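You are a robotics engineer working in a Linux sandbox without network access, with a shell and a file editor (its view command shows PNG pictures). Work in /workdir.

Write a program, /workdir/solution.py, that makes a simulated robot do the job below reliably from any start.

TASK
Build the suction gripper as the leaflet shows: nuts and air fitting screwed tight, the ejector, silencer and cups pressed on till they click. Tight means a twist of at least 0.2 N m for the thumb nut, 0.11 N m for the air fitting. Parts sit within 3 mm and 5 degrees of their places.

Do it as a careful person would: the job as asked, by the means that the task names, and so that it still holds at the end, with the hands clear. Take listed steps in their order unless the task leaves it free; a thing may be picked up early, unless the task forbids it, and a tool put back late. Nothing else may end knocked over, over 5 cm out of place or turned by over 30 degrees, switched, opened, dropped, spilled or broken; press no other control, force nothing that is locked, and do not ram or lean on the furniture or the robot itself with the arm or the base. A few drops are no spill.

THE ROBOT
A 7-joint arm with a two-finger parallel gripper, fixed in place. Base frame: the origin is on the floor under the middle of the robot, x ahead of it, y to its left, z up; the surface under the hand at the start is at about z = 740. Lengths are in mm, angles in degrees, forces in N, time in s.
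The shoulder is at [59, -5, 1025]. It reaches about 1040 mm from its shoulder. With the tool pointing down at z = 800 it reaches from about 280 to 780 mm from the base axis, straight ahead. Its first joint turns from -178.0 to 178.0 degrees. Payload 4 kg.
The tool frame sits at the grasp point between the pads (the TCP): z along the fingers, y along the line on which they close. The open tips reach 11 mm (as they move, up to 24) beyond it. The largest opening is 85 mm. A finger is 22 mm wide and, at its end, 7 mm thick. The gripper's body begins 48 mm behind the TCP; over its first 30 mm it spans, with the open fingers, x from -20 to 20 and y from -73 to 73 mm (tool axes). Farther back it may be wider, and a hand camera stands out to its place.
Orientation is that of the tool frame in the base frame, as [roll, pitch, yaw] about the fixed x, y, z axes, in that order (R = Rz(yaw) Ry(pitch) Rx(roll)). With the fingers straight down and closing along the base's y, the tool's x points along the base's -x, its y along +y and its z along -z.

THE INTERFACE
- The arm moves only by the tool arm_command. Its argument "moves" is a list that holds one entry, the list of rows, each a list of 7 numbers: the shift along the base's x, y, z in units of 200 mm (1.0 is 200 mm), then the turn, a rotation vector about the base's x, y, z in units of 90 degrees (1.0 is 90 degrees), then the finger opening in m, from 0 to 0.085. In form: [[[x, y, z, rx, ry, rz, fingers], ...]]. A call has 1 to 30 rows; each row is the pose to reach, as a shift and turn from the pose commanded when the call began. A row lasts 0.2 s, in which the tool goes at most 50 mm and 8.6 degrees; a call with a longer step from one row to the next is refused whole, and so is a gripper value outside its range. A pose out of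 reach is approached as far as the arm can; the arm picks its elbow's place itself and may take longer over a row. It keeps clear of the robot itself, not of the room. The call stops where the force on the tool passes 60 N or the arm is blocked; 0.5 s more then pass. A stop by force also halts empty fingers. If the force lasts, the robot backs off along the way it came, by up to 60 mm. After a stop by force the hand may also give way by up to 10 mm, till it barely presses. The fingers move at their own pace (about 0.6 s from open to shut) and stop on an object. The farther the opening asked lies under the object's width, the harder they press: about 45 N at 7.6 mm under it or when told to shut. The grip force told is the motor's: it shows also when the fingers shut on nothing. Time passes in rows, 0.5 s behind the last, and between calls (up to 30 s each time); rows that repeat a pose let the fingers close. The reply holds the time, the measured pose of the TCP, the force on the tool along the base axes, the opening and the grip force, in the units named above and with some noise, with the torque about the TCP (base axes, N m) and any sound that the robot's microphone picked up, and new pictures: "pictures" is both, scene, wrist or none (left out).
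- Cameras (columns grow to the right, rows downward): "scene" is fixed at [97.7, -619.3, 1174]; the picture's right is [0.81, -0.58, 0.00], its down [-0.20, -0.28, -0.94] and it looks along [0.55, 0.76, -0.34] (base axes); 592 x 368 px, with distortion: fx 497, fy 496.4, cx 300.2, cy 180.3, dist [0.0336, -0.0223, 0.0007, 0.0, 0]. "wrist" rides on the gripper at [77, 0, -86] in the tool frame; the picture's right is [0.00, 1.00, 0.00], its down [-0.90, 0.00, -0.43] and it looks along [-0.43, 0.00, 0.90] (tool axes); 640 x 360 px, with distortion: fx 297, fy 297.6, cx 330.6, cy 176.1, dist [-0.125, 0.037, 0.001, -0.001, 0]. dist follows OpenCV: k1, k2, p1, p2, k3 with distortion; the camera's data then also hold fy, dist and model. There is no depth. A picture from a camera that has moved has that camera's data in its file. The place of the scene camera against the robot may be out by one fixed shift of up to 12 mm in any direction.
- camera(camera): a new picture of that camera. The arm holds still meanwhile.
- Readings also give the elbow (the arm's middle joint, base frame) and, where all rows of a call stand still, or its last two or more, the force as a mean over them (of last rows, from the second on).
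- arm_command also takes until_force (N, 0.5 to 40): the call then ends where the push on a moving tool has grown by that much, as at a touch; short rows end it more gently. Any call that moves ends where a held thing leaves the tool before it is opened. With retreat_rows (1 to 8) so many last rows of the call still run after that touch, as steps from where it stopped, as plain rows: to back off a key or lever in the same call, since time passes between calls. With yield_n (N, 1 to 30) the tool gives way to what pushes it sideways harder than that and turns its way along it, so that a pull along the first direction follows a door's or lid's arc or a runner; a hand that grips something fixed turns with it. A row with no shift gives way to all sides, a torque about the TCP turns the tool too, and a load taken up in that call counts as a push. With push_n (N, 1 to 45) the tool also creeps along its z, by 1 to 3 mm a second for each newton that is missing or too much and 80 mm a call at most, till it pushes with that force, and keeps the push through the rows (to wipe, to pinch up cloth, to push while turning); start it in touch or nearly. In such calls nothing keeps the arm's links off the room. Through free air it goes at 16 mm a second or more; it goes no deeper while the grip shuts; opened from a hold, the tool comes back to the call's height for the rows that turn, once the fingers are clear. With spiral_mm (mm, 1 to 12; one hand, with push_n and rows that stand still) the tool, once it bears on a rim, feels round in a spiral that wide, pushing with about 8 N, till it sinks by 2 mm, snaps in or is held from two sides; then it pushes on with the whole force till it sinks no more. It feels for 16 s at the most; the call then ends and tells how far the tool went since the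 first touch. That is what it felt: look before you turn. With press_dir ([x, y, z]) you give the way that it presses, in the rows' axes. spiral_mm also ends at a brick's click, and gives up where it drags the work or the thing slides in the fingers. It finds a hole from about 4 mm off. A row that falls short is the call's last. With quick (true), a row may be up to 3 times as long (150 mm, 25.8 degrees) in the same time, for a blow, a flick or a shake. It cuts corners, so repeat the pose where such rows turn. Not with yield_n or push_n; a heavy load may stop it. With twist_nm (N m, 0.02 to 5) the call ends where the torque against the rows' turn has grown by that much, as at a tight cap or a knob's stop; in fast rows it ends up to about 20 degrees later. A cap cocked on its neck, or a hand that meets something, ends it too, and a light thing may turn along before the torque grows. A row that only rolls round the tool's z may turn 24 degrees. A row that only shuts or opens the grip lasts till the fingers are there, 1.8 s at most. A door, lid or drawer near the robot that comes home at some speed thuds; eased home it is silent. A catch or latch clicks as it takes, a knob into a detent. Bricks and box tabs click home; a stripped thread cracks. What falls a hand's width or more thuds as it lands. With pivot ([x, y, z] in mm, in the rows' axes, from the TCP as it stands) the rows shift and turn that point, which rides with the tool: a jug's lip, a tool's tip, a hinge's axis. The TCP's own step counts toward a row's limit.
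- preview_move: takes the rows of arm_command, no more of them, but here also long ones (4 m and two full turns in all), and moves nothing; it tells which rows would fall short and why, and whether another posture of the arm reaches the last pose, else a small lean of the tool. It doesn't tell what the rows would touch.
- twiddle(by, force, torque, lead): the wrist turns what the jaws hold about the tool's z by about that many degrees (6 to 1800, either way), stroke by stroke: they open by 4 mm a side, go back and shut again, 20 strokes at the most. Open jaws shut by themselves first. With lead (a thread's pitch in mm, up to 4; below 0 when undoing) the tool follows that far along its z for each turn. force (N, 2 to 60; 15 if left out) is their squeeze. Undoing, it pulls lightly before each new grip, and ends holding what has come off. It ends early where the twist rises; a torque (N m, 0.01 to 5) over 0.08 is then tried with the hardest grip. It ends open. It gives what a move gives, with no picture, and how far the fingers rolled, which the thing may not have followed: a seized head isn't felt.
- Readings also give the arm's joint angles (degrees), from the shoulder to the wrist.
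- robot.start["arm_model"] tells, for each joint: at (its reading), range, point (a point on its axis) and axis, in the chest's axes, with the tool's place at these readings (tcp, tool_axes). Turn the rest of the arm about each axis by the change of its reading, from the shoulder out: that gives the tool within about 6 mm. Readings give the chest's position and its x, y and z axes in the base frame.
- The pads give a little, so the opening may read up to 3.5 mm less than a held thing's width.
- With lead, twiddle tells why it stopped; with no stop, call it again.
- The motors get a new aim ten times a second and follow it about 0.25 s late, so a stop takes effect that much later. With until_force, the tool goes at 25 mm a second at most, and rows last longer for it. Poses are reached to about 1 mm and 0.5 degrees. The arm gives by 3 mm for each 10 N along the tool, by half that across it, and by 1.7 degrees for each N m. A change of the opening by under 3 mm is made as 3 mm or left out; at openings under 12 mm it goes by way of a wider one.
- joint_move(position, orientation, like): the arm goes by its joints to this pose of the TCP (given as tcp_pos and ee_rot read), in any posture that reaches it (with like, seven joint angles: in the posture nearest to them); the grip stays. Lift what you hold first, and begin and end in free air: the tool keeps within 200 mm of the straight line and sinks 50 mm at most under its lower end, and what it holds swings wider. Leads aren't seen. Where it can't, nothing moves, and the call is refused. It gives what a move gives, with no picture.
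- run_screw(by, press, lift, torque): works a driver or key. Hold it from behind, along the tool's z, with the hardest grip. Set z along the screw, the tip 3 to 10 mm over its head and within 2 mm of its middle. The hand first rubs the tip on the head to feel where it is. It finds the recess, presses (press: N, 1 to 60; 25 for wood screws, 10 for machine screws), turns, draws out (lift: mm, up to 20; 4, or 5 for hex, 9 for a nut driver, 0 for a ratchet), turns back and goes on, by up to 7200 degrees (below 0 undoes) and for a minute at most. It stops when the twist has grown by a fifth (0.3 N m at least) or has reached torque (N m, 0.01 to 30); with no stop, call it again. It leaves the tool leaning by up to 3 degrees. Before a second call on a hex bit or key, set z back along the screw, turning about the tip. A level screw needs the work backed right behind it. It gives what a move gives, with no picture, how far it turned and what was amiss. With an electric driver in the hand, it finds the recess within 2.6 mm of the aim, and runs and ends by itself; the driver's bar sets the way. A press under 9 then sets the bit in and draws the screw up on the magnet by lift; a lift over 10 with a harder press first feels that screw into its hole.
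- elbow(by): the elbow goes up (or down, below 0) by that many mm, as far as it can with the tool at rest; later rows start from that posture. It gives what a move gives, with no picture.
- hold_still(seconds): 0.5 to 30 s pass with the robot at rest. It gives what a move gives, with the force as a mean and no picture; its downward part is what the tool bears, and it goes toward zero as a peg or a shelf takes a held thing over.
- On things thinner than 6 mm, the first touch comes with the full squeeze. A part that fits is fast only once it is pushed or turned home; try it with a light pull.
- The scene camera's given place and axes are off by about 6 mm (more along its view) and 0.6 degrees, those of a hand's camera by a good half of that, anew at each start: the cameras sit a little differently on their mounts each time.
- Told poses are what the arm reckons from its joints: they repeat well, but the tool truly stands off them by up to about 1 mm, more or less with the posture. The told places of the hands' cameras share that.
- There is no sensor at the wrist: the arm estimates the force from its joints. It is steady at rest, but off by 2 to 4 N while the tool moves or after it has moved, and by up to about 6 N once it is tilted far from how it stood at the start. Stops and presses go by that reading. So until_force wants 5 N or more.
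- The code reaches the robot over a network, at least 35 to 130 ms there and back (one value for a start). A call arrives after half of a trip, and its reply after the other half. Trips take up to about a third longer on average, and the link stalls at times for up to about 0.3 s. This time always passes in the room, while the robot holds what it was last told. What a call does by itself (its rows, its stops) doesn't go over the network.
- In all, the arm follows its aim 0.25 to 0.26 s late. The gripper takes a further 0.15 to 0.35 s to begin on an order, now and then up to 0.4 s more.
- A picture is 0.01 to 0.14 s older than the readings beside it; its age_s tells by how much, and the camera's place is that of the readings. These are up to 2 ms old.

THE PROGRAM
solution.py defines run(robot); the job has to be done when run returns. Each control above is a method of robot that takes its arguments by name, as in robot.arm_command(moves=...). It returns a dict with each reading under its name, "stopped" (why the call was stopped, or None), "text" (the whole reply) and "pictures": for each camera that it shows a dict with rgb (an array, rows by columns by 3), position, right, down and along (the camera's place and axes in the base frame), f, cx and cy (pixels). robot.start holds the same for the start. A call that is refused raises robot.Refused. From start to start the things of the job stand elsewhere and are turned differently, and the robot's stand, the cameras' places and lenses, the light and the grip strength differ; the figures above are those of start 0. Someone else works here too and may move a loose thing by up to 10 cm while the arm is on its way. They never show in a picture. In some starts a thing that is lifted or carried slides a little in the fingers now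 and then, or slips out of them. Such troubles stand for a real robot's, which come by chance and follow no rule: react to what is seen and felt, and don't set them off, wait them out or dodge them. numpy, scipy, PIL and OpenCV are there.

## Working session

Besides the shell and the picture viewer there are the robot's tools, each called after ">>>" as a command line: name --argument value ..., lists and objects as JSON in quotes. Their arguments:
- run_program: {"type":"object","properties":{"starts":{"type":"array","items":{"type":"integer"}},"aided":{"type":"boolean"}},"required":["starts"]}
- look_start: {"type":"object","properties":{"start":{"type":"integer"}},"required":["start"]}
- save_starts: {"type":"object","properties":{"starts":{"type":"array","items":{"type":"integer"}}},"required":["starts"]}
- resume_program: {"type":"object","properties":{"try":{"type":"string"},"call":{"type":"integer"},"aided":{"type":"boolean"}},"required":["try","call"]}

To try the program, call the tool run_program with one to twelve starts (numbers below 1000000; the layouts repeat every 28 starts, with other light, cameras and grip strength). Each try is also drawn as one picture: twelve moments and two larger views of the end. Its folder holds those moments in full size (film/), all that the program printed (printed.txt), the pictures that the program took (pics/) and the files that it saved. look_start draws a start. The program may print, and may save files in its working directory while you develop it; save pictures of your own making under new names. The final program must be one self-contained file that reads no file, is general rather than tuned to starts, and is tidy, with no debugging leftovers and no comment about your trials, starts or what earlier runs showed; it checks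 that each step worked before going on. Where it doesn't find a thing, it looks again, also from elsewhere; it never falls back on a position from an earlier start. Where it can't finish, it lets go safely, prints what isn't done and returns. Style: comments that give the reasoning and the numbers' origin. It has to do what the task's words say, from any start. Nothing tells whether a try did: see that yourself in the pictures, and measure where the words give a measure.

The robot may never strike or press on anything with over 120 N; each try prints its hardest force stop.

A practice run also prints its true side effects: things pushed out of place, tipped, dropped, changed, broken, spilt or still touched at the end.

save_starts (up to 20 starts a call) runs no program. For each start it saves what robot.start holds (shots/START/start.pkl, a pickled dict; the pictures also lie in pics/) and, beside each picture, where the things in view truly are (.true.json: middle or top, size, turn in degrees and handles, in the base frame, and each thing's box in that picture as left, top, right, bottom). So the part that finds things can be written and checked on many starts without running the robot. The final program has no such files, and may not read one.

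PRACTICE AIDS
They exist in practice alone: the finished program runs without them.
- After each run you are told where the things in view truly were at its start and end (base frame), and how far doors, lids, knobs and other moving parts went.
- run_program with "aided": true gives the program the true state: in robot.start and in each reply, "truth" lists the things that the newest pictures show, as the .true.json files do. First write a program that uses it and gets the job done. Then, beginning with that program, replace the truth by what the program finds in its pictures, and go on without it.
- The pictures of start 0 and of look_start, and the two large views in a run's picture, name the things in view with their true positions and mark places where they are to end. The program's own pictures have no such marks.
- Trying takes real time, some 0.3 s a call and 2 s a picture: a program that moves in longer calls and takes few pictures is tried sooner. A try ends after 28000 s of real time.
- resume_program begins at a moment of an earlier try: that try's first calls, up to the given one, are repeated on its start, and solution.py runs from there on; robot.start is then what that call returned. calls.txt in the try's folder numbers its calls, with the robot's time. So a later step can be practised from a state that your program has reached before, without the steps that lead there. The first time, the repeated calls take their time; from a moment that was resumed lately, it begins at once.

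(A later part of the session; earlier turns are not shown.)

View /workdir/tmp/a.png

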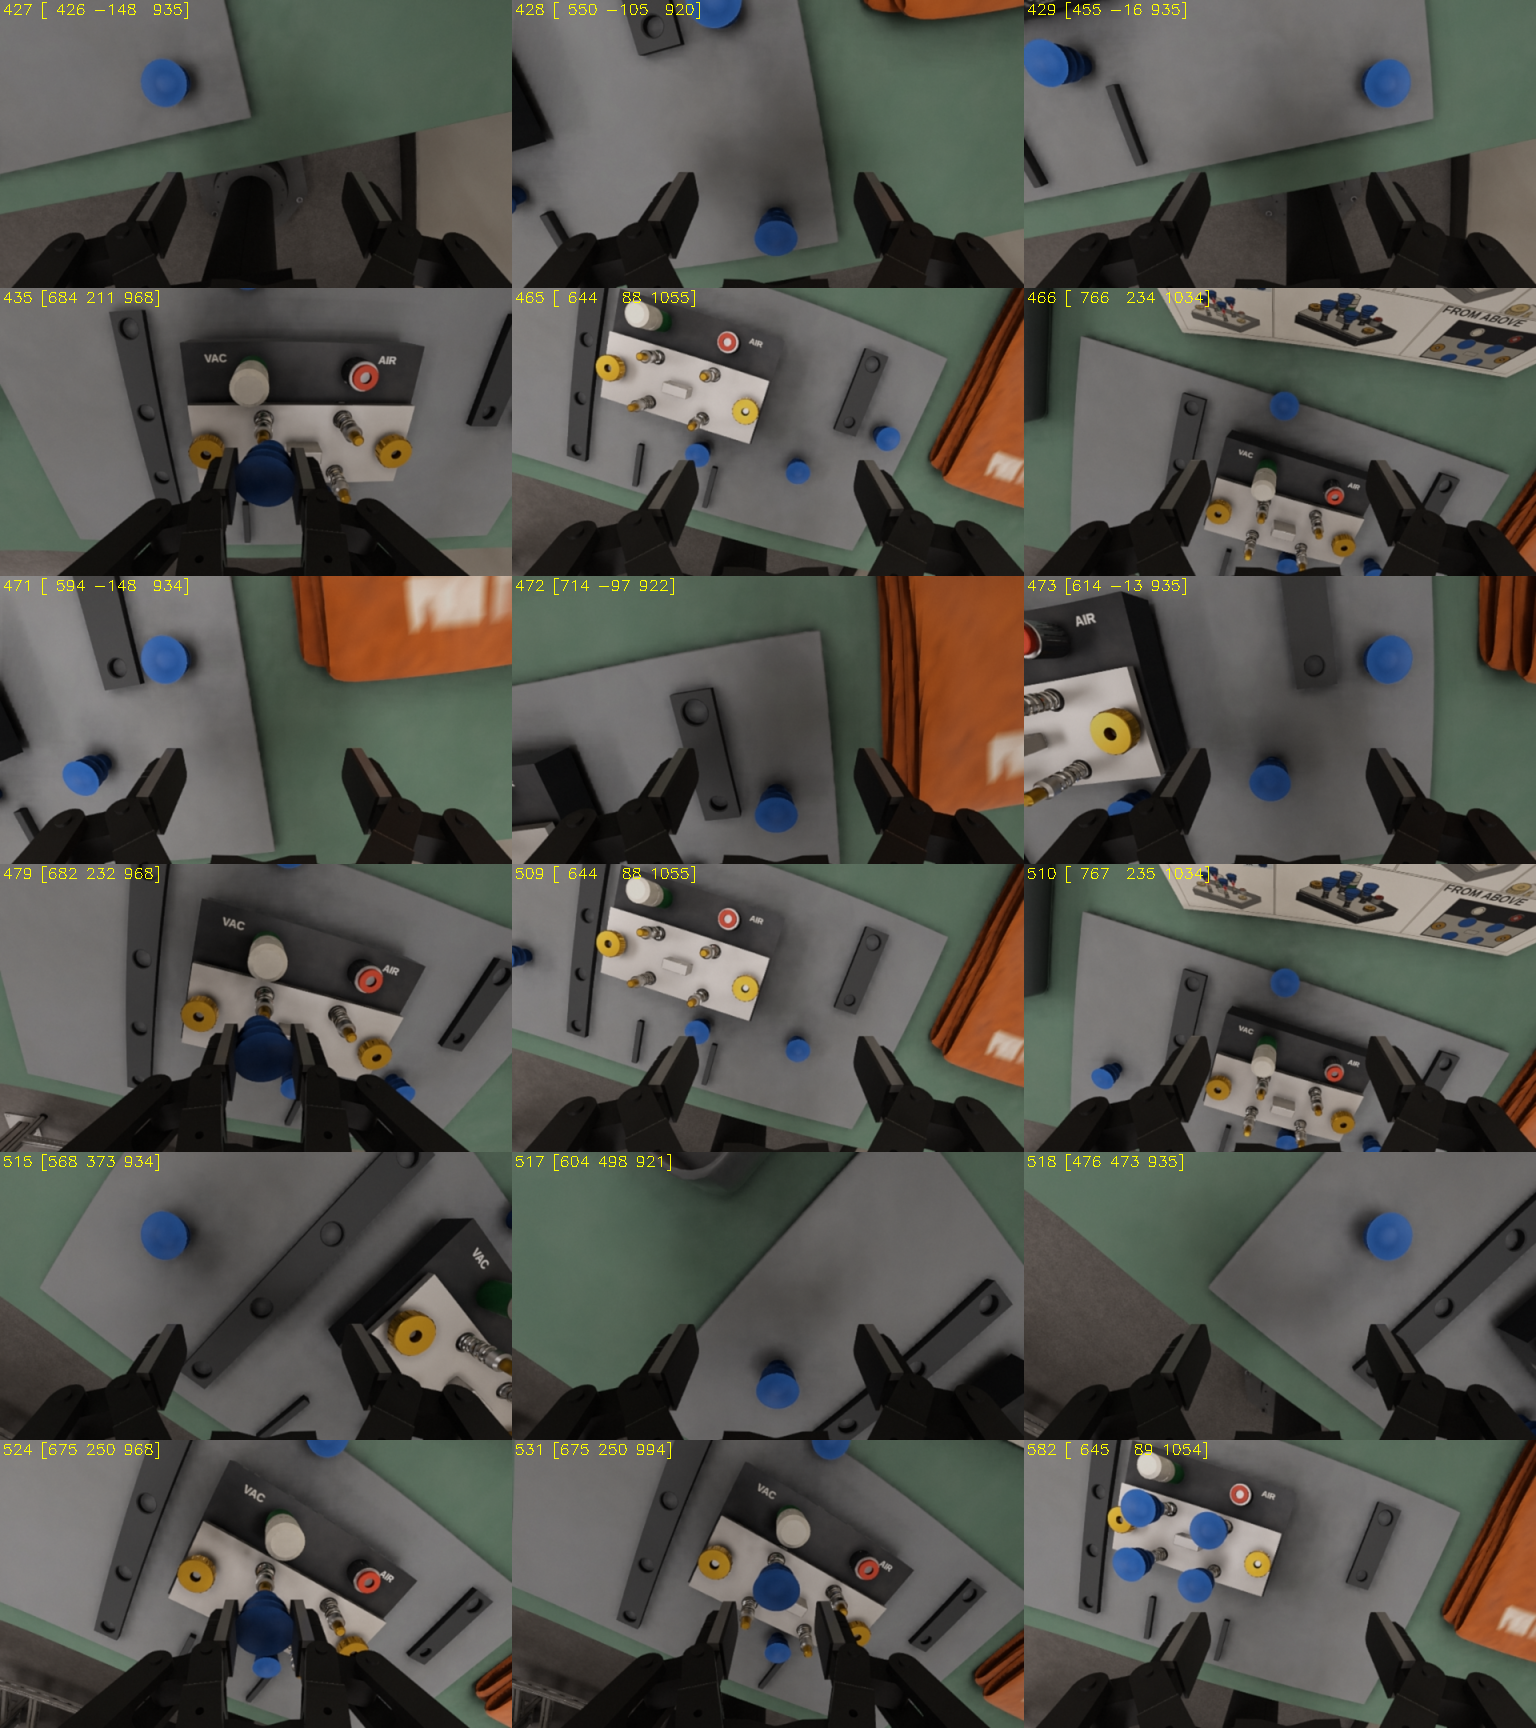

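>>> run_program --starts '[472,473,474,475,476,477,478,479,480,481,482,483]'

```text
start 472: the program ran to its end; ended at 1669 s after 442 calls; force stops 0; side effects: none; picture: runs/035_start472/film.png
truly, at the start (base frame, mm): gripper manifold middle [610.0, 88.0, 778.0], turned -163.0 degrees; bronze filter middle [623.0, 324.0, 757.0], turned 144.0 degrees; cup stem middle [449.0, 366.0, 779.0], turned -163.0 degrees; bronze filter middle [375.0, 100.0, 747.0], turned 20.0 degrees; cup stem middle [510.0, 455.0, 749.0], turned -178.0 degrees; bronze filter middle [405.0, 214.0, 757.0], turned -115.0 degrees; cup stem middle [664.0, 304.0, 779.0], turned -67.0 degrees; bronze filter middle [550.0, 336.0, 757.0], turned 92.0 degrees; cup stem middle [493.0, 344.0, 779.0], turned 71.0 degrees; clamp plate middle [443.0, 80.0, 770.0], turned -90.0 degrees; thumb nut middle [418.0, 295.0, 757.0], turned -96.0 degrees; thumb nut middle [611.0, 400.0, 749.0], turned -65.0 degrees; air fitting middle [422.0, -105.0, 761.0], turned 88.0 degrees; ejector cartridge middle [532.0, -208.0, 761.0], turned -11.0 degrees; silencer middle [681.0, -211.0, 761.0], turned -58.0 degrees; suction cup middle [654.0, -57.0, 765.0], turned 10.0 degrees
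truly, at the end (base frame, mm): gripper manifold middle [611.0, 88.0, 778.0], turned -162.0 degrees; cup stem middle [566.0, 123.0, 807.0], turned -120.0 degrees; cup stem middle [627.0, 143.0, 807.0], turned -67.0 degrees; cup stem middle [643.0, 94.0, 807.0], turned 72.0 degrees; clamp plate middle [605.0, 109.0, 804.0], turned 18.0 degrees; thumb nut middle [679.0, 133.0, 805.0], turned -118.0 degrees; thumb nut middle [530.0, 84.0, 805.0], turned -103.0 degrees; air fitting middle [586.0, 36.0, 796.0], turned -22.0 degrees; ejector cartridge middle [662.0, 61.0, 793.0], turned -49.0 degrees; silencer middle [662.0, 61.0, 827.0], turned -68.0 degrees; suction cup middle [566.0, 123.0, 842.0], turned 40.0 degrees; suction cup middle [643.0, 94.0, 842.0], turned 38.0 degrees; suction cup middle [627.0, 143.0, 842.0], turned -36.0 degrees; suction cup middle [582.0, 74.0, 842.0], turned 121.0 degrees; suction gripper kit board middle [558.0, 80.0, 749.0], turned -90.0 degrees
Mishap: stopped in row 8: the held thing left the tool; the commanded pose is now the measured one
Mishap: stopped in row 7: the held thing left the tool; the commanded pose is now the measured one
The suction gripper is built.

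start 473: the program ran to its end; ended at 1644 s after 431 calls; force stops 0; side effects: none; picture: runs/035_start473/film.png
truly, at the start (base frame, mm): gripper manifold middle [604.0, -20.0, 778.0], turned -90.0 degrees; bronze filter middle [448.0, 270.0, 757.0], turned 103.0 degrees; cup stem middle [700.0, 71.0, 779.0], turned 70.0 degrees; bronze filter middle [702.0, 251.0, 757.0], turned -90.0 degrees; cup stem middle [551.0, 173.0, 779.0], turned 150.0 degrees; bronze filter middle [644.0, 304.0, 748.0], turned 163.0 degrees; cup stem middle [704.0, -69.0, 779.0], turned 157.0 degrees; bronze filter middle [431.0, 221.0, 757.0], turned 72.0 degrees; cup stem middle [616.0, 220.0, 779.0], turned 6.0 degrees; clamp plate middle [443.0, -20.0, 770.0], turned -90.0 degrees; thumb nut middle [673.0, 171.0, 757.0], turned -173.0 degrees; thumb nut middle [496.0, 228.0, 757.0], turned 173.0 degrees; air fitting middle [743.0, -140.0, 751.0], turned -151.0 degrees; ejector cartridge middle [428.0, -264.0, 761.0], turned 68.0 degrees; silencer middle [451.0, -147.0, 761.0], turned 66.0 degrees; suction cup middle [602.0, -269.0, 765.0], turned 24.0 degrees
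truly, at the end (base frame, mm): gripper manifold middle [604.0, -20.0, 778.0], turned -91.0 degrees; cup stem middle [609.0, -52.0, 807.0], turned 68.0 degrees; cup stem middle [610.0, 12.0, 807.0], turned 149.0 degrees; cup stem middle [557.0, -51.0, 807.0], turned 155.0 degrees; cup stem middle [558.0, 13.0, 807.0], turned 4.0 degrees; clamp plate middle [583.0, -19.0, 804.0], turned 89.0 degrees; thumb nut middle [582.0, -97.0, 805.0], turned 164.0 degrees; thumb nut middle [585.0, 59.0, 805.0], turned 148.0 degrees; air fitting middle [646.0, -61.0, 796.0], turned -175.0 degrees; ejector cartridge middle [647.0, 19.0, 794.0], turned -128.0 degrees; silencer middle [647.0, 19.0, 827.0], turned 18.0 degrees; suction cup middle [609.0, -52.0, 842.0], turned 54.0 degrees; suction cup middle [557.0, -51.0, 842.0], turned -123.0 degrees; suction cup middle [558.0, 13.0, 842.0], turned -1.0 degrees; suction cup middle [610.0, 12.0, 842.0], turned 87.0 degrees; suction gripper kit board middle [558.0, -20.0, 749.0], turned -90.0 degrees
The suction gripper is built.

start 474: the program ran to its end; ended at 1816 s after 489 calls; force stops 0; side effects: none; picture: runs/035_start474/film.png
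truly, at the start (base frame, mm): gripper manifold middle [604.0, 30.0, 778.0], turned -90.0 degrees; bronze filter middle [717.0, 7.0, 757.0], turned -160.0 degrees; cup stem middle [697.0, 63.0, 779.0], turned 11.0 degrees; bronze filter middle [509.0, 255.0, 757.0], turned 4.0 degrees; cup stem middle [720.0, 114.0, 779.0], turned 105.0 degrees; bronze filter middle [398.0, 289.0, 757.0], turned 109.0 degrees; cup stem middle [694.0, -38.0, 779.0], turned -93.0 degrees; bronze filter middle [631.0, 207.0, 757.0], turned 66.0 degrees; cup stem middle [639.0, 259.0, 779.0], turned -15.0 degrees; clamp plate middle [437.0, 54.0, 770.0], turned 70.0 degrees; thumb nut middle [467.0, 292.0, 757.0], turned 77.0 degrees; thumb nut middle [559.0, 308.0, 757.0], turned -163.0 degrees; air fitting middle [648.0, -98.0, 761.0], turned -39.0 degrees; ejector cartridge middle [441.0, -163.0, 761.0], turned -102.0 degrees; silencer middle [561.0, -242.0, 761.0], turned -26.0 degrees; suction cup middle [532.0, -191.0, 765.0], turned -92.0 degrees
truly, at the end (base frame, mm): gripper manifold middle [605.0, 30.0, 778.0], turned -91.0 degrees; cup stem middle [609.0, -2.0, 807.0], turned 14.0 degrees; cup stem middle [558.0, 63.0, 807.0], turned 102.0 degrees; cup stem middle [610.0, 62.0, 807.0], turned -93.0 degrees; cup stem middle [557.0, -1.0, 807.0], turned -18.0 degrees; clamp plate middle [584.0, 31.0, 804.0], turned -91.0 degrees; thumb nut middle [582.0, -48.0, 805.0], turned 69.0 degrees; thumb nut middle [585.0, 108.0, 805.0], turned 173.0 degrees; air fitting middle [646.0, -11.0, 796.0], turned -35.0 degrees; ejector cartridge middle [647.0, 69.0, 793.0], turned 51.0 degrees; silencer middle [647.0, 69.0, 827.0], turned 69.0 degrees; suction cup middle [557.0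, -1.0, 842.0], turned 36.0 degrees; suction cup middle [610.0, 62.0, 842.0], turned 24.0 degrees; suction cup middle [609.0, -2.0, 842.0], turned -95.0 degrees; suction cup middle [558.0, 63.0, 842.0], turned -135.0 degrees; suction gripper kit board middle [558.0, 30.0, 749.0], turned -90.0 degrees
Mishap: stopped in row 5: the held thing left the tool; the commanded pose is now the measured one
Mishap: stopped in row 9: the held thing left the tool; the commanded pose is now the measured one
Mishap: stopped in row 5: the held thing left the tool; the commanded pose is now the measured one
The suction gripper is built.

start 475: the program ran to its end; ended at 1525 s after 398 calls; force stops 0; side effects: none; picture: runs/035_start475/film.png
truly, at the start (base frame, mm): gripper manifold middle [702.0, 48.0, 778.0], turned -90.0 degrees; cup stem middle [492.0, 216.0, 779.0], turned 148.0 degrees; bronze filter middle [607.0, 98.0, 757.0], turned 76.0 degrees; cup stem middle [628.0, 223.0, 779.0], turned -84.0 degrees; bronze filter middle [648.0, 259.0, 757.0], turned 1.0 degrees; cup stem middle [542.0, 313.0, 779.0], turned -10.0 degrees; bronze filter middle [707.0, 315.0, 757.0], turned 121.0 degrees; cup stem middle [579.0, 249.0, 779.0], turned -40.0 degrees; clamp plate middle [541.0, 48.0, 770.0], turned -90.0 degrees; thumb nut middle [811.0, 342.0, 757.0], turned 95.0 degrees; thumb nut middle [776.0, 258.0, 757.0], turned 3.0 degrees; air fitting middle [643.0, -154.0, 761.0], turned 29.0 degrees; ejector cartridge middle [582.0, -198.0, 761.0], turned -5.0 degrees; silencer middle [475.0, -93.0, 751.0], turned 129.0 degrees; suction cup middle [650.0, -239.0, 765.0], turned 140.0 degrees; suction cup middle [818.0, -183.0, 765.0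], turned -6.0 degrees
truly, at the end (base frame, mm): gripper manifold middle [702.0, 48.0, 778.0], turned -91.0 degrees; cup stem middle [656.0, 81.0, 807.0], turned 148.0 degrees; cup stem middle [708.0, 80.0, 807.0], turned -84.0 degrees; cup stem middle [655.0, 17.0, 807.0], turned -11.0 degrees; cup stem middle [707.0, 16.0, 807.0], turned -40.0 degrees; clamp plate middle [681.0, 49.0, 804.0], turned -91.0 degrees; thumb nut middle [681.0, -30.0, 805.0], turned 86.0 degrees; thumb nut middle [682.0, 126.0, 805.0], turned -20.0 degrees; ejector cartridge middle [745.0, 88.0, 794.0], turned -169.0 degrees; silencer middle [745.0, 88.0, 827.0], turned 167.0 degrees; suction cup middle [707.0, 16.0, 842.0], turned 155.0 degrees; suction cup middle [655.0, 17.0, 842.0], turned 83.0 degrees; suction cup middle [708.0, 80.0, 842.0], turned -132.0 degrees; suction cup middle [656.0, 81.0, 842.0], turned -16.0 degrees; suction gripper kit board middle [656.0, 48.0, 749.0], turned -90.0 degrees
The suction gripper is built.

start 476: the program ran to its end; ended at 1549 s after 408 calls; force stops 0; side effects: none; picture: runs/035_start476/film.png
truly, at the start (base frame, mm): gripper manifold middle [654.0, 30.0, 778.0], turned -90.0 degrees; bronze filter middle [431.0, 300.0, 747.0], turned 100.0 degrees; cup stem middle [651.0, -94.0, 779.0], turned 66.0 degrees; bronze filter middle [693.0, 228.0, 757.0], turned 151.0 degrees; cup stem middle [531.0, -93.0, 779.0], turned -131.0 degrees; bronze filter middle [431.0, 108.0, 747.0], turned -111.0 degrees; cup stem middle [455.0, 255.0, 779.0], turned 20.0 degrees; bronze filter middle [432.0, 149.0, 747.0], turned 57.0 degrees; cup stem middle [577.0, 354.0, 769.0], turned 102.0 degrees; clamp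 plate middle [493.0, 30.0, 770.0], turned -90.0 degrees; thumb nut middle [705.0, 350.0, 749.0], turned -33.0 degrees; thumb nut middle [477.0, 329.0, 757.0], turned -59.0 degrees; air fitting middle [766.0, -36.0, 761.0], turned -131.0 degrees; ejector cartridge middle [595.0, -126.0, 761.0], turned 65.0 degrees; silencer middle [558.0, -180.0, 765.0], turned -90.0 degrees; suction cup middle [460.0, -181.0, 765.0], turned 164.0 degrees
truly, at the end (base frame, mm): gripper manifold middle [654.0, 30.0, 778.0], turned -91.0 degrees; cup stem middle [608.0, 63.0, 807.0], turned 79.0 degrees; cup stem middle [607.0, -1.0, 807.0], turned -117.0 degrees; cup stem middle [658.0, -2.0, 807.0], turned 20.0 degrees; cup stem middle [660.0, 62.0, 807.0], turned 101.0 degrees; clamp plate middle [633.0, 31.0, 804.0], turned -91.0 degrees; thumb nut middle [632.0, -48.0, 805.0], turned -30.0 degrees; thumb nut middle [634.0, 108.0, 805.0], turned -98.0 degrees; air fitting middle [695.0, -11.0, 796.0], turned 164.0 degrees; ejector cartridge middle [697.0, 69.0, 794.0], turned 172.0 degrees; silencer middle [697.0, 69.0, 827.0], turned 15.0 degrees; suction cup middle [608.0, 63.0, 842.0], turned -106.0 degrees; suction cup middle [658.0, -2.0, 842.0], turned 61.0 degrees; suction cup middle [660.0, 62.0, 842.0], turned -113.0 degrees; suction cup middle [607.0, -1.0, 842.0], turned -103.0 degrees; suction gripper kit board middle [608.0, 30.0, 749.0], turned -90.0 degrees
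Mishap: stopped in row 4: the held thing left the tool; the commanded pose is now the measured one
The suction gripper is built.

start 477: the program ran to its end; ended at 1514 s after 398 calls; force stops 0; side effects: none; picture: runs/035_start477/film.png
truly, at the start (base frame, mm): gripper manifold middle [654.0, 30.0, 778.0], turned -90.0 degrees; bronze filter middle [573.0, 379.0, 747.0], turned -84.0 degrees; cup stem middle [764.0, 308.0, 779.0], turned -50.0 degrees; bronze filter middle [509.0, 207.0, 757.0], turned 92.0 degrees; cup stem middle [530.0, 257.0, 779.0], turned -42.0 degrees; bronze filter middle [701.0, 328.0, 757.0], turned -19.0 degrees; cup stem middle [620.0, 303.0, 779.0], turned 72.0 degrees; bronze filter middle [757.0, 237.0, 757.0], turned 76.0 degrees; cup stem middle [480.0, 338.0, 779.0], turned 147.0 degrees; clamp plate middle [525.0, -1.0, 770.0], turned 89.0 degrees; thumb nut middle [436.0, 183.0, 752.0], turned -125.0 degrees; thumb nut middle [444.0, 252.0, 757.0], turned -41.0 degrees; air fitting middle [575.0, -247.0, 761.0], turned 157.0 degrees; ejector cartridge middle [648.0, -101.0, 761.0], turned -8.0 degrees; silencer middle [515.0, -221.0, 761.0], turned 166.0 degrees; suction cup middle [752.0, 170.0, 765.0], turned -128.0 degrees
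truly, at the end (base frame, mm): gripper manifold middle [654.0, 30.0, 778.0], turned -91.0 degrees; cup stem middle [607.0, -2.0, 807.0], turned -51.0 degrees; cup stem middle [659.0, 62.0, 807.0], turned -42.0 degrees; cup stem middle [659.0, -2.0, 807.0], turned 71.0 degrees; cup stem middle [607.0, 62.0, 807.0], turned 147.0 degrees; clamp plate middle [633.0, 30.0, 804.0], turned 90.0 degrees; thumb nut middle [632.0, -48.0, 805.0], turned 156.0 degrees; thumb nut middle [634.0, 108.0, 805.0], turned -66.0 degrees; air fitting middle [696.0, -11.0, 796.0], turned -40.0 degrees; ejector cartridge middle [697.0, 69.0, 794.0], turned 48.0 degrees; silencer middle [697.0, 69.0, 827.0], turned -13.0 degrees; suction cup middle [659.0, -2.0, 842.0], turned -128.0 degrees; suction cup middle [607.0, 62.0, 842.0], turned -120.0 degrees; suction cup middle [659.0, 62.0, 842.0], turned -130.0 degrees; suction cup middle [607.0, -2.0, 842.0], turned -69.0 degrees; suction gripper kit board middle [608.0, 30.0, 749.0], turned -90.0 degrees
The suction gripper is built.

start 478: the program ran to its end; ended at 1472 s after 384 calls; force stops 0; side effects: none; picture: runs/035_start478/film.png
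truly, at the start (base frame, mm): gripper manifold middle [582.0, 1.0, 778.0], turned -99.0 degrees; bronze filter middle [727.0, 163.0, 750.0], turned 15.0 degrees; cup stem middle [423.0, 365.0, 749.0], turned 38.0 degrees; bronze filter middle [712.0, -34.0, 757.0], turned -149.0 degrees; cup stem middle [478.0, 173.0, 779.0], turned 1.0 degrees; bronze filter middle [704.0, 258.0, 757.0], turned -169.0 degrees; cup stem middle [390.0, 238.0, 779.0], turned 174.0 degrees; bronze filter middle [566.0, 158.0, 757.0], turned 109.0 degrees; cup stem middle [597.0, 271.0, 779.0], turned 99.0 degrees; clamp plate middle [438.0, -17.0, 770.0], turned -89.0 degrees; thumb nut middle [628.0, 190.0, 757.0], turned -160.0 degrees; thumb nut middle [486.0, 313.0, 747.0], turned -44.0 degrees; air fitting middle [564.0, -148.0, 761.0], turned 47.0 degrees; ejector cartridge middle [770.0, -305.0, 751.0], turned 179.0 degrees; silencer middle [465.0, -142.0, 761.0], turned -72.0 degrees; suction cup middle [711.0, -84.0, 765.0], turned 61.0 degrees
truly, at the end (base frame, mm): gripper manifold middle [583.0, 2.0, 778.0], turned -100.0 degrees; cup stem middle [531.0, -21.0, 807.0], turned -19.0 degrees; cup stem middle [582.0, -30.0, 807.0], turned 0.0 degrees; cup stem middle [542.0, 42.0, 807.0], turned 173.0 degrees; cup stem middle [593.0, 33.0, 807.0], turned 98.0 degrees; clamp plate middle [562.0, 6.0, 804.0], turned 80.0 degrees; thumb nut middle [576.0, 83.0, 805.0], turned 175.0 degrees; thumb nut middle [548.0, -71.0, 805.0], turned -67.0 degrees; air fitting middle [617.0, -45.0, 796.0], turned 111.0 degrees; ejector cartridge middle [631.0, 34.0, 794.0], turned -154.0 degrees; silencer middle [631.0, 34.0, 827.0], turned 7.0 degrees; suction cup middle [593.0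, 33.0, 842.0], turned 91.0 degrees; suction cup middle [531.0, -21.0, 842.0], turned -138.0 degrees; suction cup middle [542.0, 42.0, 842.0], turned -13.0 degrees; suction cup middle [582.0, -30.0, 842.0], turned 90.0 degrees; suction gripper kit board middle [553.0, -15.0, 749.0], turned -89.0 degrees
The suction gripper is built.

start 479: the program ran to its end; ended at 1454 s after 370 calls; force stops 0; side effects: none; picture: runs/035_start479/film.png
truly, at the start (base frame, mm): gripper manifold middle [604.0, -20.0, 778.0], turned -90.0 degrees; bronze filter middle [505.0, 306.0, 747.0], turned 103.0 degrees; cup stem middle [710.0, 244.0, 779.0], turned 173.0 degrees; bronze filter middle [469.0, 245.0, 757.0], turned 89.0 degrees; cup stem middle [472.0, 98.0, 779.0], turned -99.0 degrees; bronze filter middle [522.0, 240.0, 757.0], turned 167.0 degrees; cup stem middle [700.0, 73.0, 779.0], turned -27.0 degrees; bronze filter middle [670.0, 238.0, 757.0], turned -76.0 degrees; cup stem middle [380.0, 141.0, 769.0], turned -137.0 degrees; clamp plate middle [443.0, -20.0, 770.0], turned -90.0 degrees; thumb nut middle [436.0, 297.0, 753.0], turned -5.0 degrees; thumb nut middle [555.0, 201.0, 757.0], turned 72.0 degrees; air fitting middle [715.0, -225.0, 761.0], turned 85.0 degrees; ejector cartridge middle [779.0, -348.0, 751.0], turned -59.0 degrees; silencer middle [584.0, -159.0, 761.0], turned -5.0 degrees; suction cup middle [713.0, -17.0, 765.0], turned -154.0 degrees
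truly, at the end (base frame, mm): gripper manifold middle [604.0, -20.0, 778.0], turned -91.0 degrees; cup stem middle [557.0, -51.0, 807.0], turned 172.0 degrees; cup stem middle [610.0, 12.0, 807.0], turned -99.0 degrees; cup stem middle [609.0, -52.0, 807.0], turned -28.0 degrees; cup stem middle [558.0, 13.0, 807.0], turned -135.0 degrees; clamp plate middle [584.0, -19.0, 804.0], turned -91.0 degrees; thumb nut middle [582.0, -97.0, 805.0], turned -14.0 degrees; thumb nut middle [585.0, 59.0, 805.0], turned 49.0 degrees; air fitting middle [646.0, -60.0, 796.0], turned -10.0 degrees; ejector cartridge middle [647.0, 20.0, 794.0], turned 41.0 degrees; silencer middle [647.0, 20.0, 827.0], turned 46.0 degrees; suction cup middle [557.0, -51.0, 842.0], turned -139.0 degrees; suction cup middle [609.0, -52.0, 842.0], turned 137.0 degrees; suction cup middle [558.0, 13.0, 842.0], turned 45.0 degrees; suction cup middle [610.0, 12.0, 842.0], turned 26.0 degrees; suction gripper kit board middle [558.0, -20.0, 749.0], turned -90.0 degrees
The suction gripper is built.

start 480: the program ran to its end; ended at 1557 s after 415 calls; force stops 0; side effects: none; picture: runs/035_start480/film.png
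truly, at the start (base frame, mm): gripper manifold middle [654.0, 180.0, 778.0], turned -90.0 degrees; bronze filter middle [673.0, 361.0, 757.0], turned 21.0 degrees; cup stem middle [730.0, 506.0, 769.0], turned -76.0 degrees; bronze filter middle [574.0, 391.0, 757.0], turned -180.0 degrees; cup stem middle [561.0, 84.0, 779.0], turned 176.0 degrees; bronze filter middle [565.0, 228.0, 757.0], turned -61.0 degrees; cup stem middle [590.0, 35.0, 779.0], turned -70.0 degrees; bronze filter middle [435.0, 391.0, 747.0], turned 119.0 degrees; cup stem middle [658.0, 468.0, 779.0], turned 78.0 degrees; clamp plate middle [472.0, 194.0, 770.0], turned 91.0 degrees; thumb nut middle [571.0, 465.0, 757.0], turned -62.0 degrees; thumb nut middle [516.0, 478.0, 757.0], turned -48.0 degrees; air fitting middle [426.0, 46.0, 751.0], turned -40.0 degrees; ejector cartridge middle [614.0, -98.0, 761.0], turned 141.0 degrees; silencer middle [715.0, -69.0, 761.0], turned 130.0 degrees; suction cup middle [741.0, 7.0, 765.0], turned -91.0 degrees
truly, at the end (base frame, mm): gripper manifold middle [654.0, 181.0, 778.0], turned -91.0 degrees; cup stem middle [607.0, 150.0, 807.0], turned -40.0 degrees; cup stem middle [660.0, 214.0, 807.0], turned 176.0 degrees; cup stem middle [659.0, 149.0, 807.0], turned -57.0 degrees; cup stem middle [608.0, 214.0, 807.0], turned 77.0 degrees; clamp plate middle [634.0, 182.0, 804.0], turned 89.0 degrees; thumb nut middle [632.0, 104.0, 805.0], turned -105.0 degrees; thumb nut middle [634.0, 260.0, 805.0], turned -71.0 degrees; air fitting middle [696.0, 141.0, 796.0], turned -44.0 degrees; ejector cartridge middle [697.0, 221.0, 794.0], turned 0.0 degrees; silencer middle [697.0, 221.0, 827.0], turned -22.0 degrees; suction cup middle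 [659.0, 149.0, 842.0], turned -76.0 degrees; suction cup middle [608.0, 214.0, 842.0], turned 106.0 degrees; suction cup middle [607.0, 150.0, 842.0], turned 103.0 degrees; suction cup middle [660.0, 214.0, 842.0], turned -161.0 degrees; suction gripper kit board middle [608.0, 180.0, 749.0], turned -90.0 degrees
The suction gripper is built.

start 481: the program ran to its end; ended at 1447 s after 370 calls; force stops 0; side effects: none; picture: runs/035_start481/film.png
truly, at the start (base frame, mm): gripper manifold middle [654.0, 80.0, 778.0], turned -90.0 degrees; bronze filter middle [563.0, 130.0, 757.0], turned 40.0 degrees; cup stem middle [660.0, 358.0, 779.0], turned 69.0 degrees; bronze filter middle [559.0, 47.0, 757.0], turned -25.0 degrees; cup stem middle [473.0, 370.0, 779.0], turned -33.0 degrees; bronze filter middle [711.0, 299.0, 757.0], turned -80.0 degrees; cup stem middle [772.0, 113.0, 779.0], turned 151.0 degrees; bronze filter middle [591.0, 341.0, 757.0], turned -128.0 degrees; cup stem middle [425.0, 74.0, 769.0], turned -27.0 degrees; clamp plate middle [495.0, 217.0, 770.0], turned 90.0 degrees; thumb nut middle [523.0, 372.0, 757.0], turned 23.0 degrees; thumb nut middle [732.0, 350.0, 757.0], turned -20.0 degrees; air fitting middle [806.0, -165.0, 751.0], turned -41.0 degrees; ejector cartridge middle [583.0, -117.0, 761.0], turned 101.0 degrees; silencer middle [597.0, -73.0, 762.0], turned -46.0 degrees; suction cup middle [713.0, -89.0, 765.0], turned 178.0 degrees
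truly, at the end (base frame, mm): gripper manifold middle [655.0, 79.0, 778.0], turned -91.0 degrees; cup stem middle [607.0, 48.0, 807.0], turned 67.0 degrees; cup stem middle [660.0, 111.0, 807.0], turned -35.0 degrees; cup stem middle [608.0, 113.0, 807.0], turned 150.0 degrees; cup stem middle [659.0, 47.0, 807.0], turned -28.0 degrees; clamp plate middle [633.0, 80.0, 804.0], turned 88.0 degrees; thumb nut middle [635.0, 158.0, 805.0], turned 1.0 degrees; thumb nut middle [632.0, 2.0, 805.0], turned -43.0 degrees; air fitting middle [696.0, 38.0, 796.0], turned 137.0 degrees; ejector cartridge middle [697.0, 118.0, 794.0], turned -168.0 degrees; silencer middle [697.0, 118.0, 827.0], turned -7.0 degrees; suction cup middle [659.0, 47.0, 842.0], turned 178.0 degrees; suction cup middle [607.0, 48.0, 842.0], turned 165.0 degrees; suction cup middle [608.0, 113.0, 842.0], turned 36.0 degrees; suction cup middle [660.0, 111.0, 842.0], turned 175.0 degrees; suction gripper kit board middle [608.0, 80.0, 749.0], turned -90.0 degrees
The suction gripper is built.

start 482: the program ran to its end; ended at 1578 s after 423 calls; force stops 0; side effects: none; picture: runs/035_start482/film.png
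truly, at the start (base frame, mm): gripper manifold middle [604.0, 80.0, 778.0], turned -90.0 degrees; bronze filter middle [490.0, 269.0, 757.0], turned 14.0 degrees; cup stem middle [793.0, 373.0, 749.0], turned 84.0 degrees; bronze filter middle [718.0, 14.0, 757.0], turned -31.0 degrees; cup stem middle [704.0, 86.0, 779.0], turned 88.0 degrees; bronze filter middle [693.0, 167.0, 757.0], turned -127.0 degrees; cup stem middle [783.0, 286.0, 753.0], turned -90.0 degrees; bronze filter middle [424.0, 399.0, 747.0], turned -6.0 degrees; cup stem middle [409.0, 265.0, 779.0], turned 149.0 degrees; clamp plate middle [443.0, 80.0, 770.0], turned -90.0 degrees; thumb nut middle [383.0, 319.0, 749.0], turned 52.0 degrees; thumb nut middle [517.0, 387.0, 757.0], turned -44.0 degrees; air fitting middle [674.0, -202.0, 761.0], turned -33.0 degrees; ejector cartridge middle [415.0, -167.0, 761.0], turned 59.0 degrees; silencer middle [615.0, -93.0, 761.0], turned 81.0 degrees; suction cup middle [497.0, -65.0, 765.0], turned -91.0 degrees
truly, at the end (base frame, mm): gripper manifold middle [605.0, 79.0, 778.0], turned -91.0 degrees; cup stem middle [558.0, 113.0, 807.0], turned 100.0 degrees; cup stem middle [610.0, 111.0, 807.0], turned 87.0 degrees; cup stem middle [557.0, 48.0, 807.0], turned -121.0 degrees; cup stem middle [609.0, 47.0, 807.0], turned 148.0 degrees; clamp plate middle [583.0, 80.0, 804.0], turned 89.0 degrees; thumb nut middle [582.0, 2.0, 805.0], turned -25.0 degrees; thumb nut middle [586.0, 158.0, 805.0], turned -69.0 degrees; air fitting middle [646.0, 38.0, 796.0], turned 141.0 degrees; ejector cartridge middle [648.0, 118.0, 793.0], turned 168.0 degrees; silencer middle [648.0, 118.0, 827.0], turned 169.0 degrees; suction cup middle [557.0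, 48.0, 842.0], turned -15.0 degrees; suction cup middle [609.0, 47.0, 842.0], turned 72.0 degrees; suction cup middle [558.0, 113.0, 842.0], turned -23.0 degrees; suction cup middle [610.0, 111.0, 842.0], turned 154.0 degrees; suction gripper kit board middle [558.0, 80.0, 749.0], turned -90.0 degrees
The suction gripper is built.

start 483: the program ran to its end; ended at 1850 s after 509 calls; force stops 0; side effects: none; picture: runs/035_start483/film.png
truly, at the start (base frame, mm): gripper manifold middle [654.0, -20.0, 778.0], turned -90.0 degrees; bronze filter middle [527.0, 332.0, 747.0], turned -61.0 degrees; cup stem middle [668.0, 157.0, 779.0], turned 94.0 degrees; bronze filter middle [605.0, 243.0, 757.0], turned 64.0 degrees; cup stem middle [468.0, 234.0, 779.0], turned 91.0 degrees; bronze filter middle [563.0, 251.0, 757.0], turned 66.0 degrees; cup stem middle [743.0, 266.0, 779.0], turned -58.0 degrees; bronze filter middle [528.0, 95.0, 757.0], turned -104.0 degrees; cup stem middle [620.0, 195.0, 779.0], turned 143.0 degrees; clamp plate middle [493.0, -20.0, 770.0], turned -90.0 degrees; thumb nut middle [649.0, 304.0, 754.0], turned 0.0 degrees; thumb nut middle [477.0, 289.0, 757.0], turned -20.0 degrees; air fitting middle [793.0, -260.0, 751.0], turned 79.0 degrees; ejector cartridge middle [484.0, -170.0, 761.0], turned -92.0 degrees; silencer middle [563.0, 91.0, 761.0], turned 173.0 degrees; suction cup middle [755.0, 63.0, 765.0], turned -48.0 degrees
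truly, at the end (base frame, mm): gripper manifold middle [655.0, -20.0, 778.0], turned -91.0 degrees; cup stem middle [659.0, -52.0, 807.0], turned 93.0 degrees; cup stem middle [609.0, 13.0, 807.0], turned 90.0 degrees; cup stem middle [607.0, -51.0, 807.0], turned -51.0 degrees; cup stem middle [661.0, 12.0, 807.0], turned 142.0 degrees; clamp plate middle [634.0, -19.0, 804.0], turned 89.0 degrees; thumb nut middle [632.0, -98.0, 805.0], turned -9.0 degrees; thumb nut middle [636.0, 58.0, 805.0], turned -41.0 degrees; air fitting middle [696.0, -61.0, 796.0], turned -67.0 degrees; ejector cartridge middle [698.0, 19.0, 794.0], turned 58.0 degrees; silencer middle [698.0, 19.0, 827.0], turned 147.0 degrees; suction cup middle [609.0, 13.0, 842.0], turned -49.0 degrees; suction cup middle [659.0, -52.0, 842.0], turned -156.0 degrees; suction cup middle [607.0, -51.0, 842.0], turned 58.0 degrees; suction cup middle [661.0, 12.0, 842.0], turned -119.0 degrees; suction gripper kit board middle [608.0, -20.0, 749.0], turned -90.0 degrees
Mishap: stopped in row 4: the held thing left the tool; the commanded pose is now the measured one
Mishap: stopped in row 7: the held thing left the tool; the commanded pose is now the measured one
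Mishap: stopped in row 8: the held thing left the tool; the commanded pose is now the measured one
The suction gripper is built.
```

```bash
cd /workdir; md5sum solution.py; wc -l solution.py; ls runs | tail -14; ls runs/035_start475; ls runs/035_start475/film; cat runs/035_start475/printed.txt
```

```text
11ae490ab9574c13da329e116b37b54d  solution.py
2071 solution.py
034_start470
034_start471
035_start472
035_start473
035_start474
035_start475
035_start476
035_start477
035_start478
035_start479
035_start480
035_start481
035_start482
035_start483
calls.txt
film
film.png
pics
printed.txt
solution.py
00_0s.png
01_48s.png
02_110s.png
03_162s.png
04_206s.png
05_291s.png
06_368s.png
07_554s.png
08_804s.png
09_1171s.png
10_1371s.png
11_1525s.png
The suction gripper is built.
```

View /workdir/runs/035_start475/film.png

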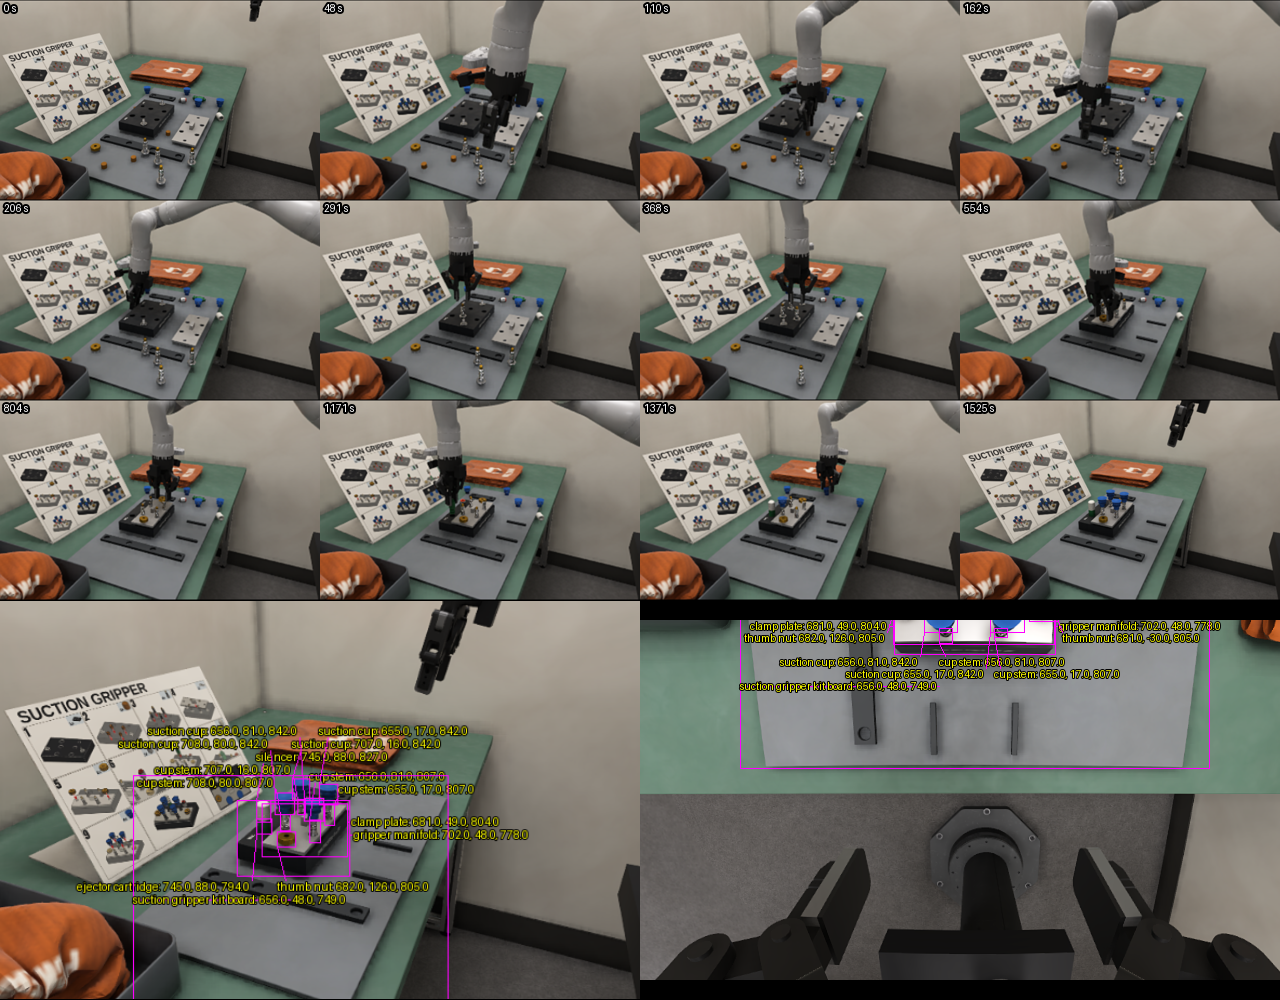

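```bash
cd /workdir; ls runs/035_start475/pics | grep png | tail -12; cat tmp/pw.py; tail -30 runs/035_start475/calls.txt | cut -c1-200
```

```text
414_wrist.png
415_wrist.png
417_wrist.png
418_wrist.png
428_wrist.png
429_wrist.png
430_wrist.png
436_wrist.png
443_wrist.png
444_wrist.png
445_wrist.png
446_wrist.png
import sys,glob,cv2,numpy as np,json
# pw.py run cols scale picture numbers...
d=glob.glob(f'/workdir/runs/{sys.argv[1]}')[0]; cols,sc=int(sys.argv[2]),float(sys.argv[3]); ims=[]
for a in sys.argv[4:]:
    f=f'{d}/pics/{int(a):03d}_wrist'; im=cv2.resize(cv2.imread(f+'.png'),None,fx=sc,fy=sc,interpolation=cv2.INTER_AREA)
    cv2.putText(im,a+' '+str(np.round(json.load(open(f+'.json'))['position']).astype(int)),(2,14),0,.5,(0,255,255)); ims.append(im)
while len(ims)%cols: ims.append(ims[0]*0)
cv2.imwrite('/workdir/tmp/a.png',np.vstack([np.hstack(ims[i:i+cols]) for i in range(0,len(ims),cols)]))
369 1454.0 s arm_command
370 1455.5 s arm_command
371 1457.1 s arm_command
372 1458.7 s arm_command
373 1459.9 s arm_command
374 1463.7 s arm_command
375 1466.4 s arm_command
376 1467.6 s arm_command
377 1469.0 s arm_command
378 1471.1 s arm_command
379 1473.4 s arm_command
380 1475.8 s arm_command
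381 1482.2 s arm_command
382 1483.7 s arm_command
383 1485.3 s arm_command
384 1486.9 s arm_command
385 1488.1 s arm_command
386 1493.0 s arm_command
387 1494.0 s arm_command
388 1498.7 s arm_command
389 1501.5 s arm_command
390 1504.2 s arm_command
391 1506.2 s arm_command
392 1507.3 s arm_command
393 1509.0 s arm_command
394 1511.6 s arm_command
395 1514.2 s arm_command
396 1516.7 s arm_command
397 1523.0 s arm_command
398 1525.0 s joint_move
```

```bash
cd /workdir/tmp; python3 pw.py 035_start475 2 1 443 444 445 446
```

```text
(no output)
```

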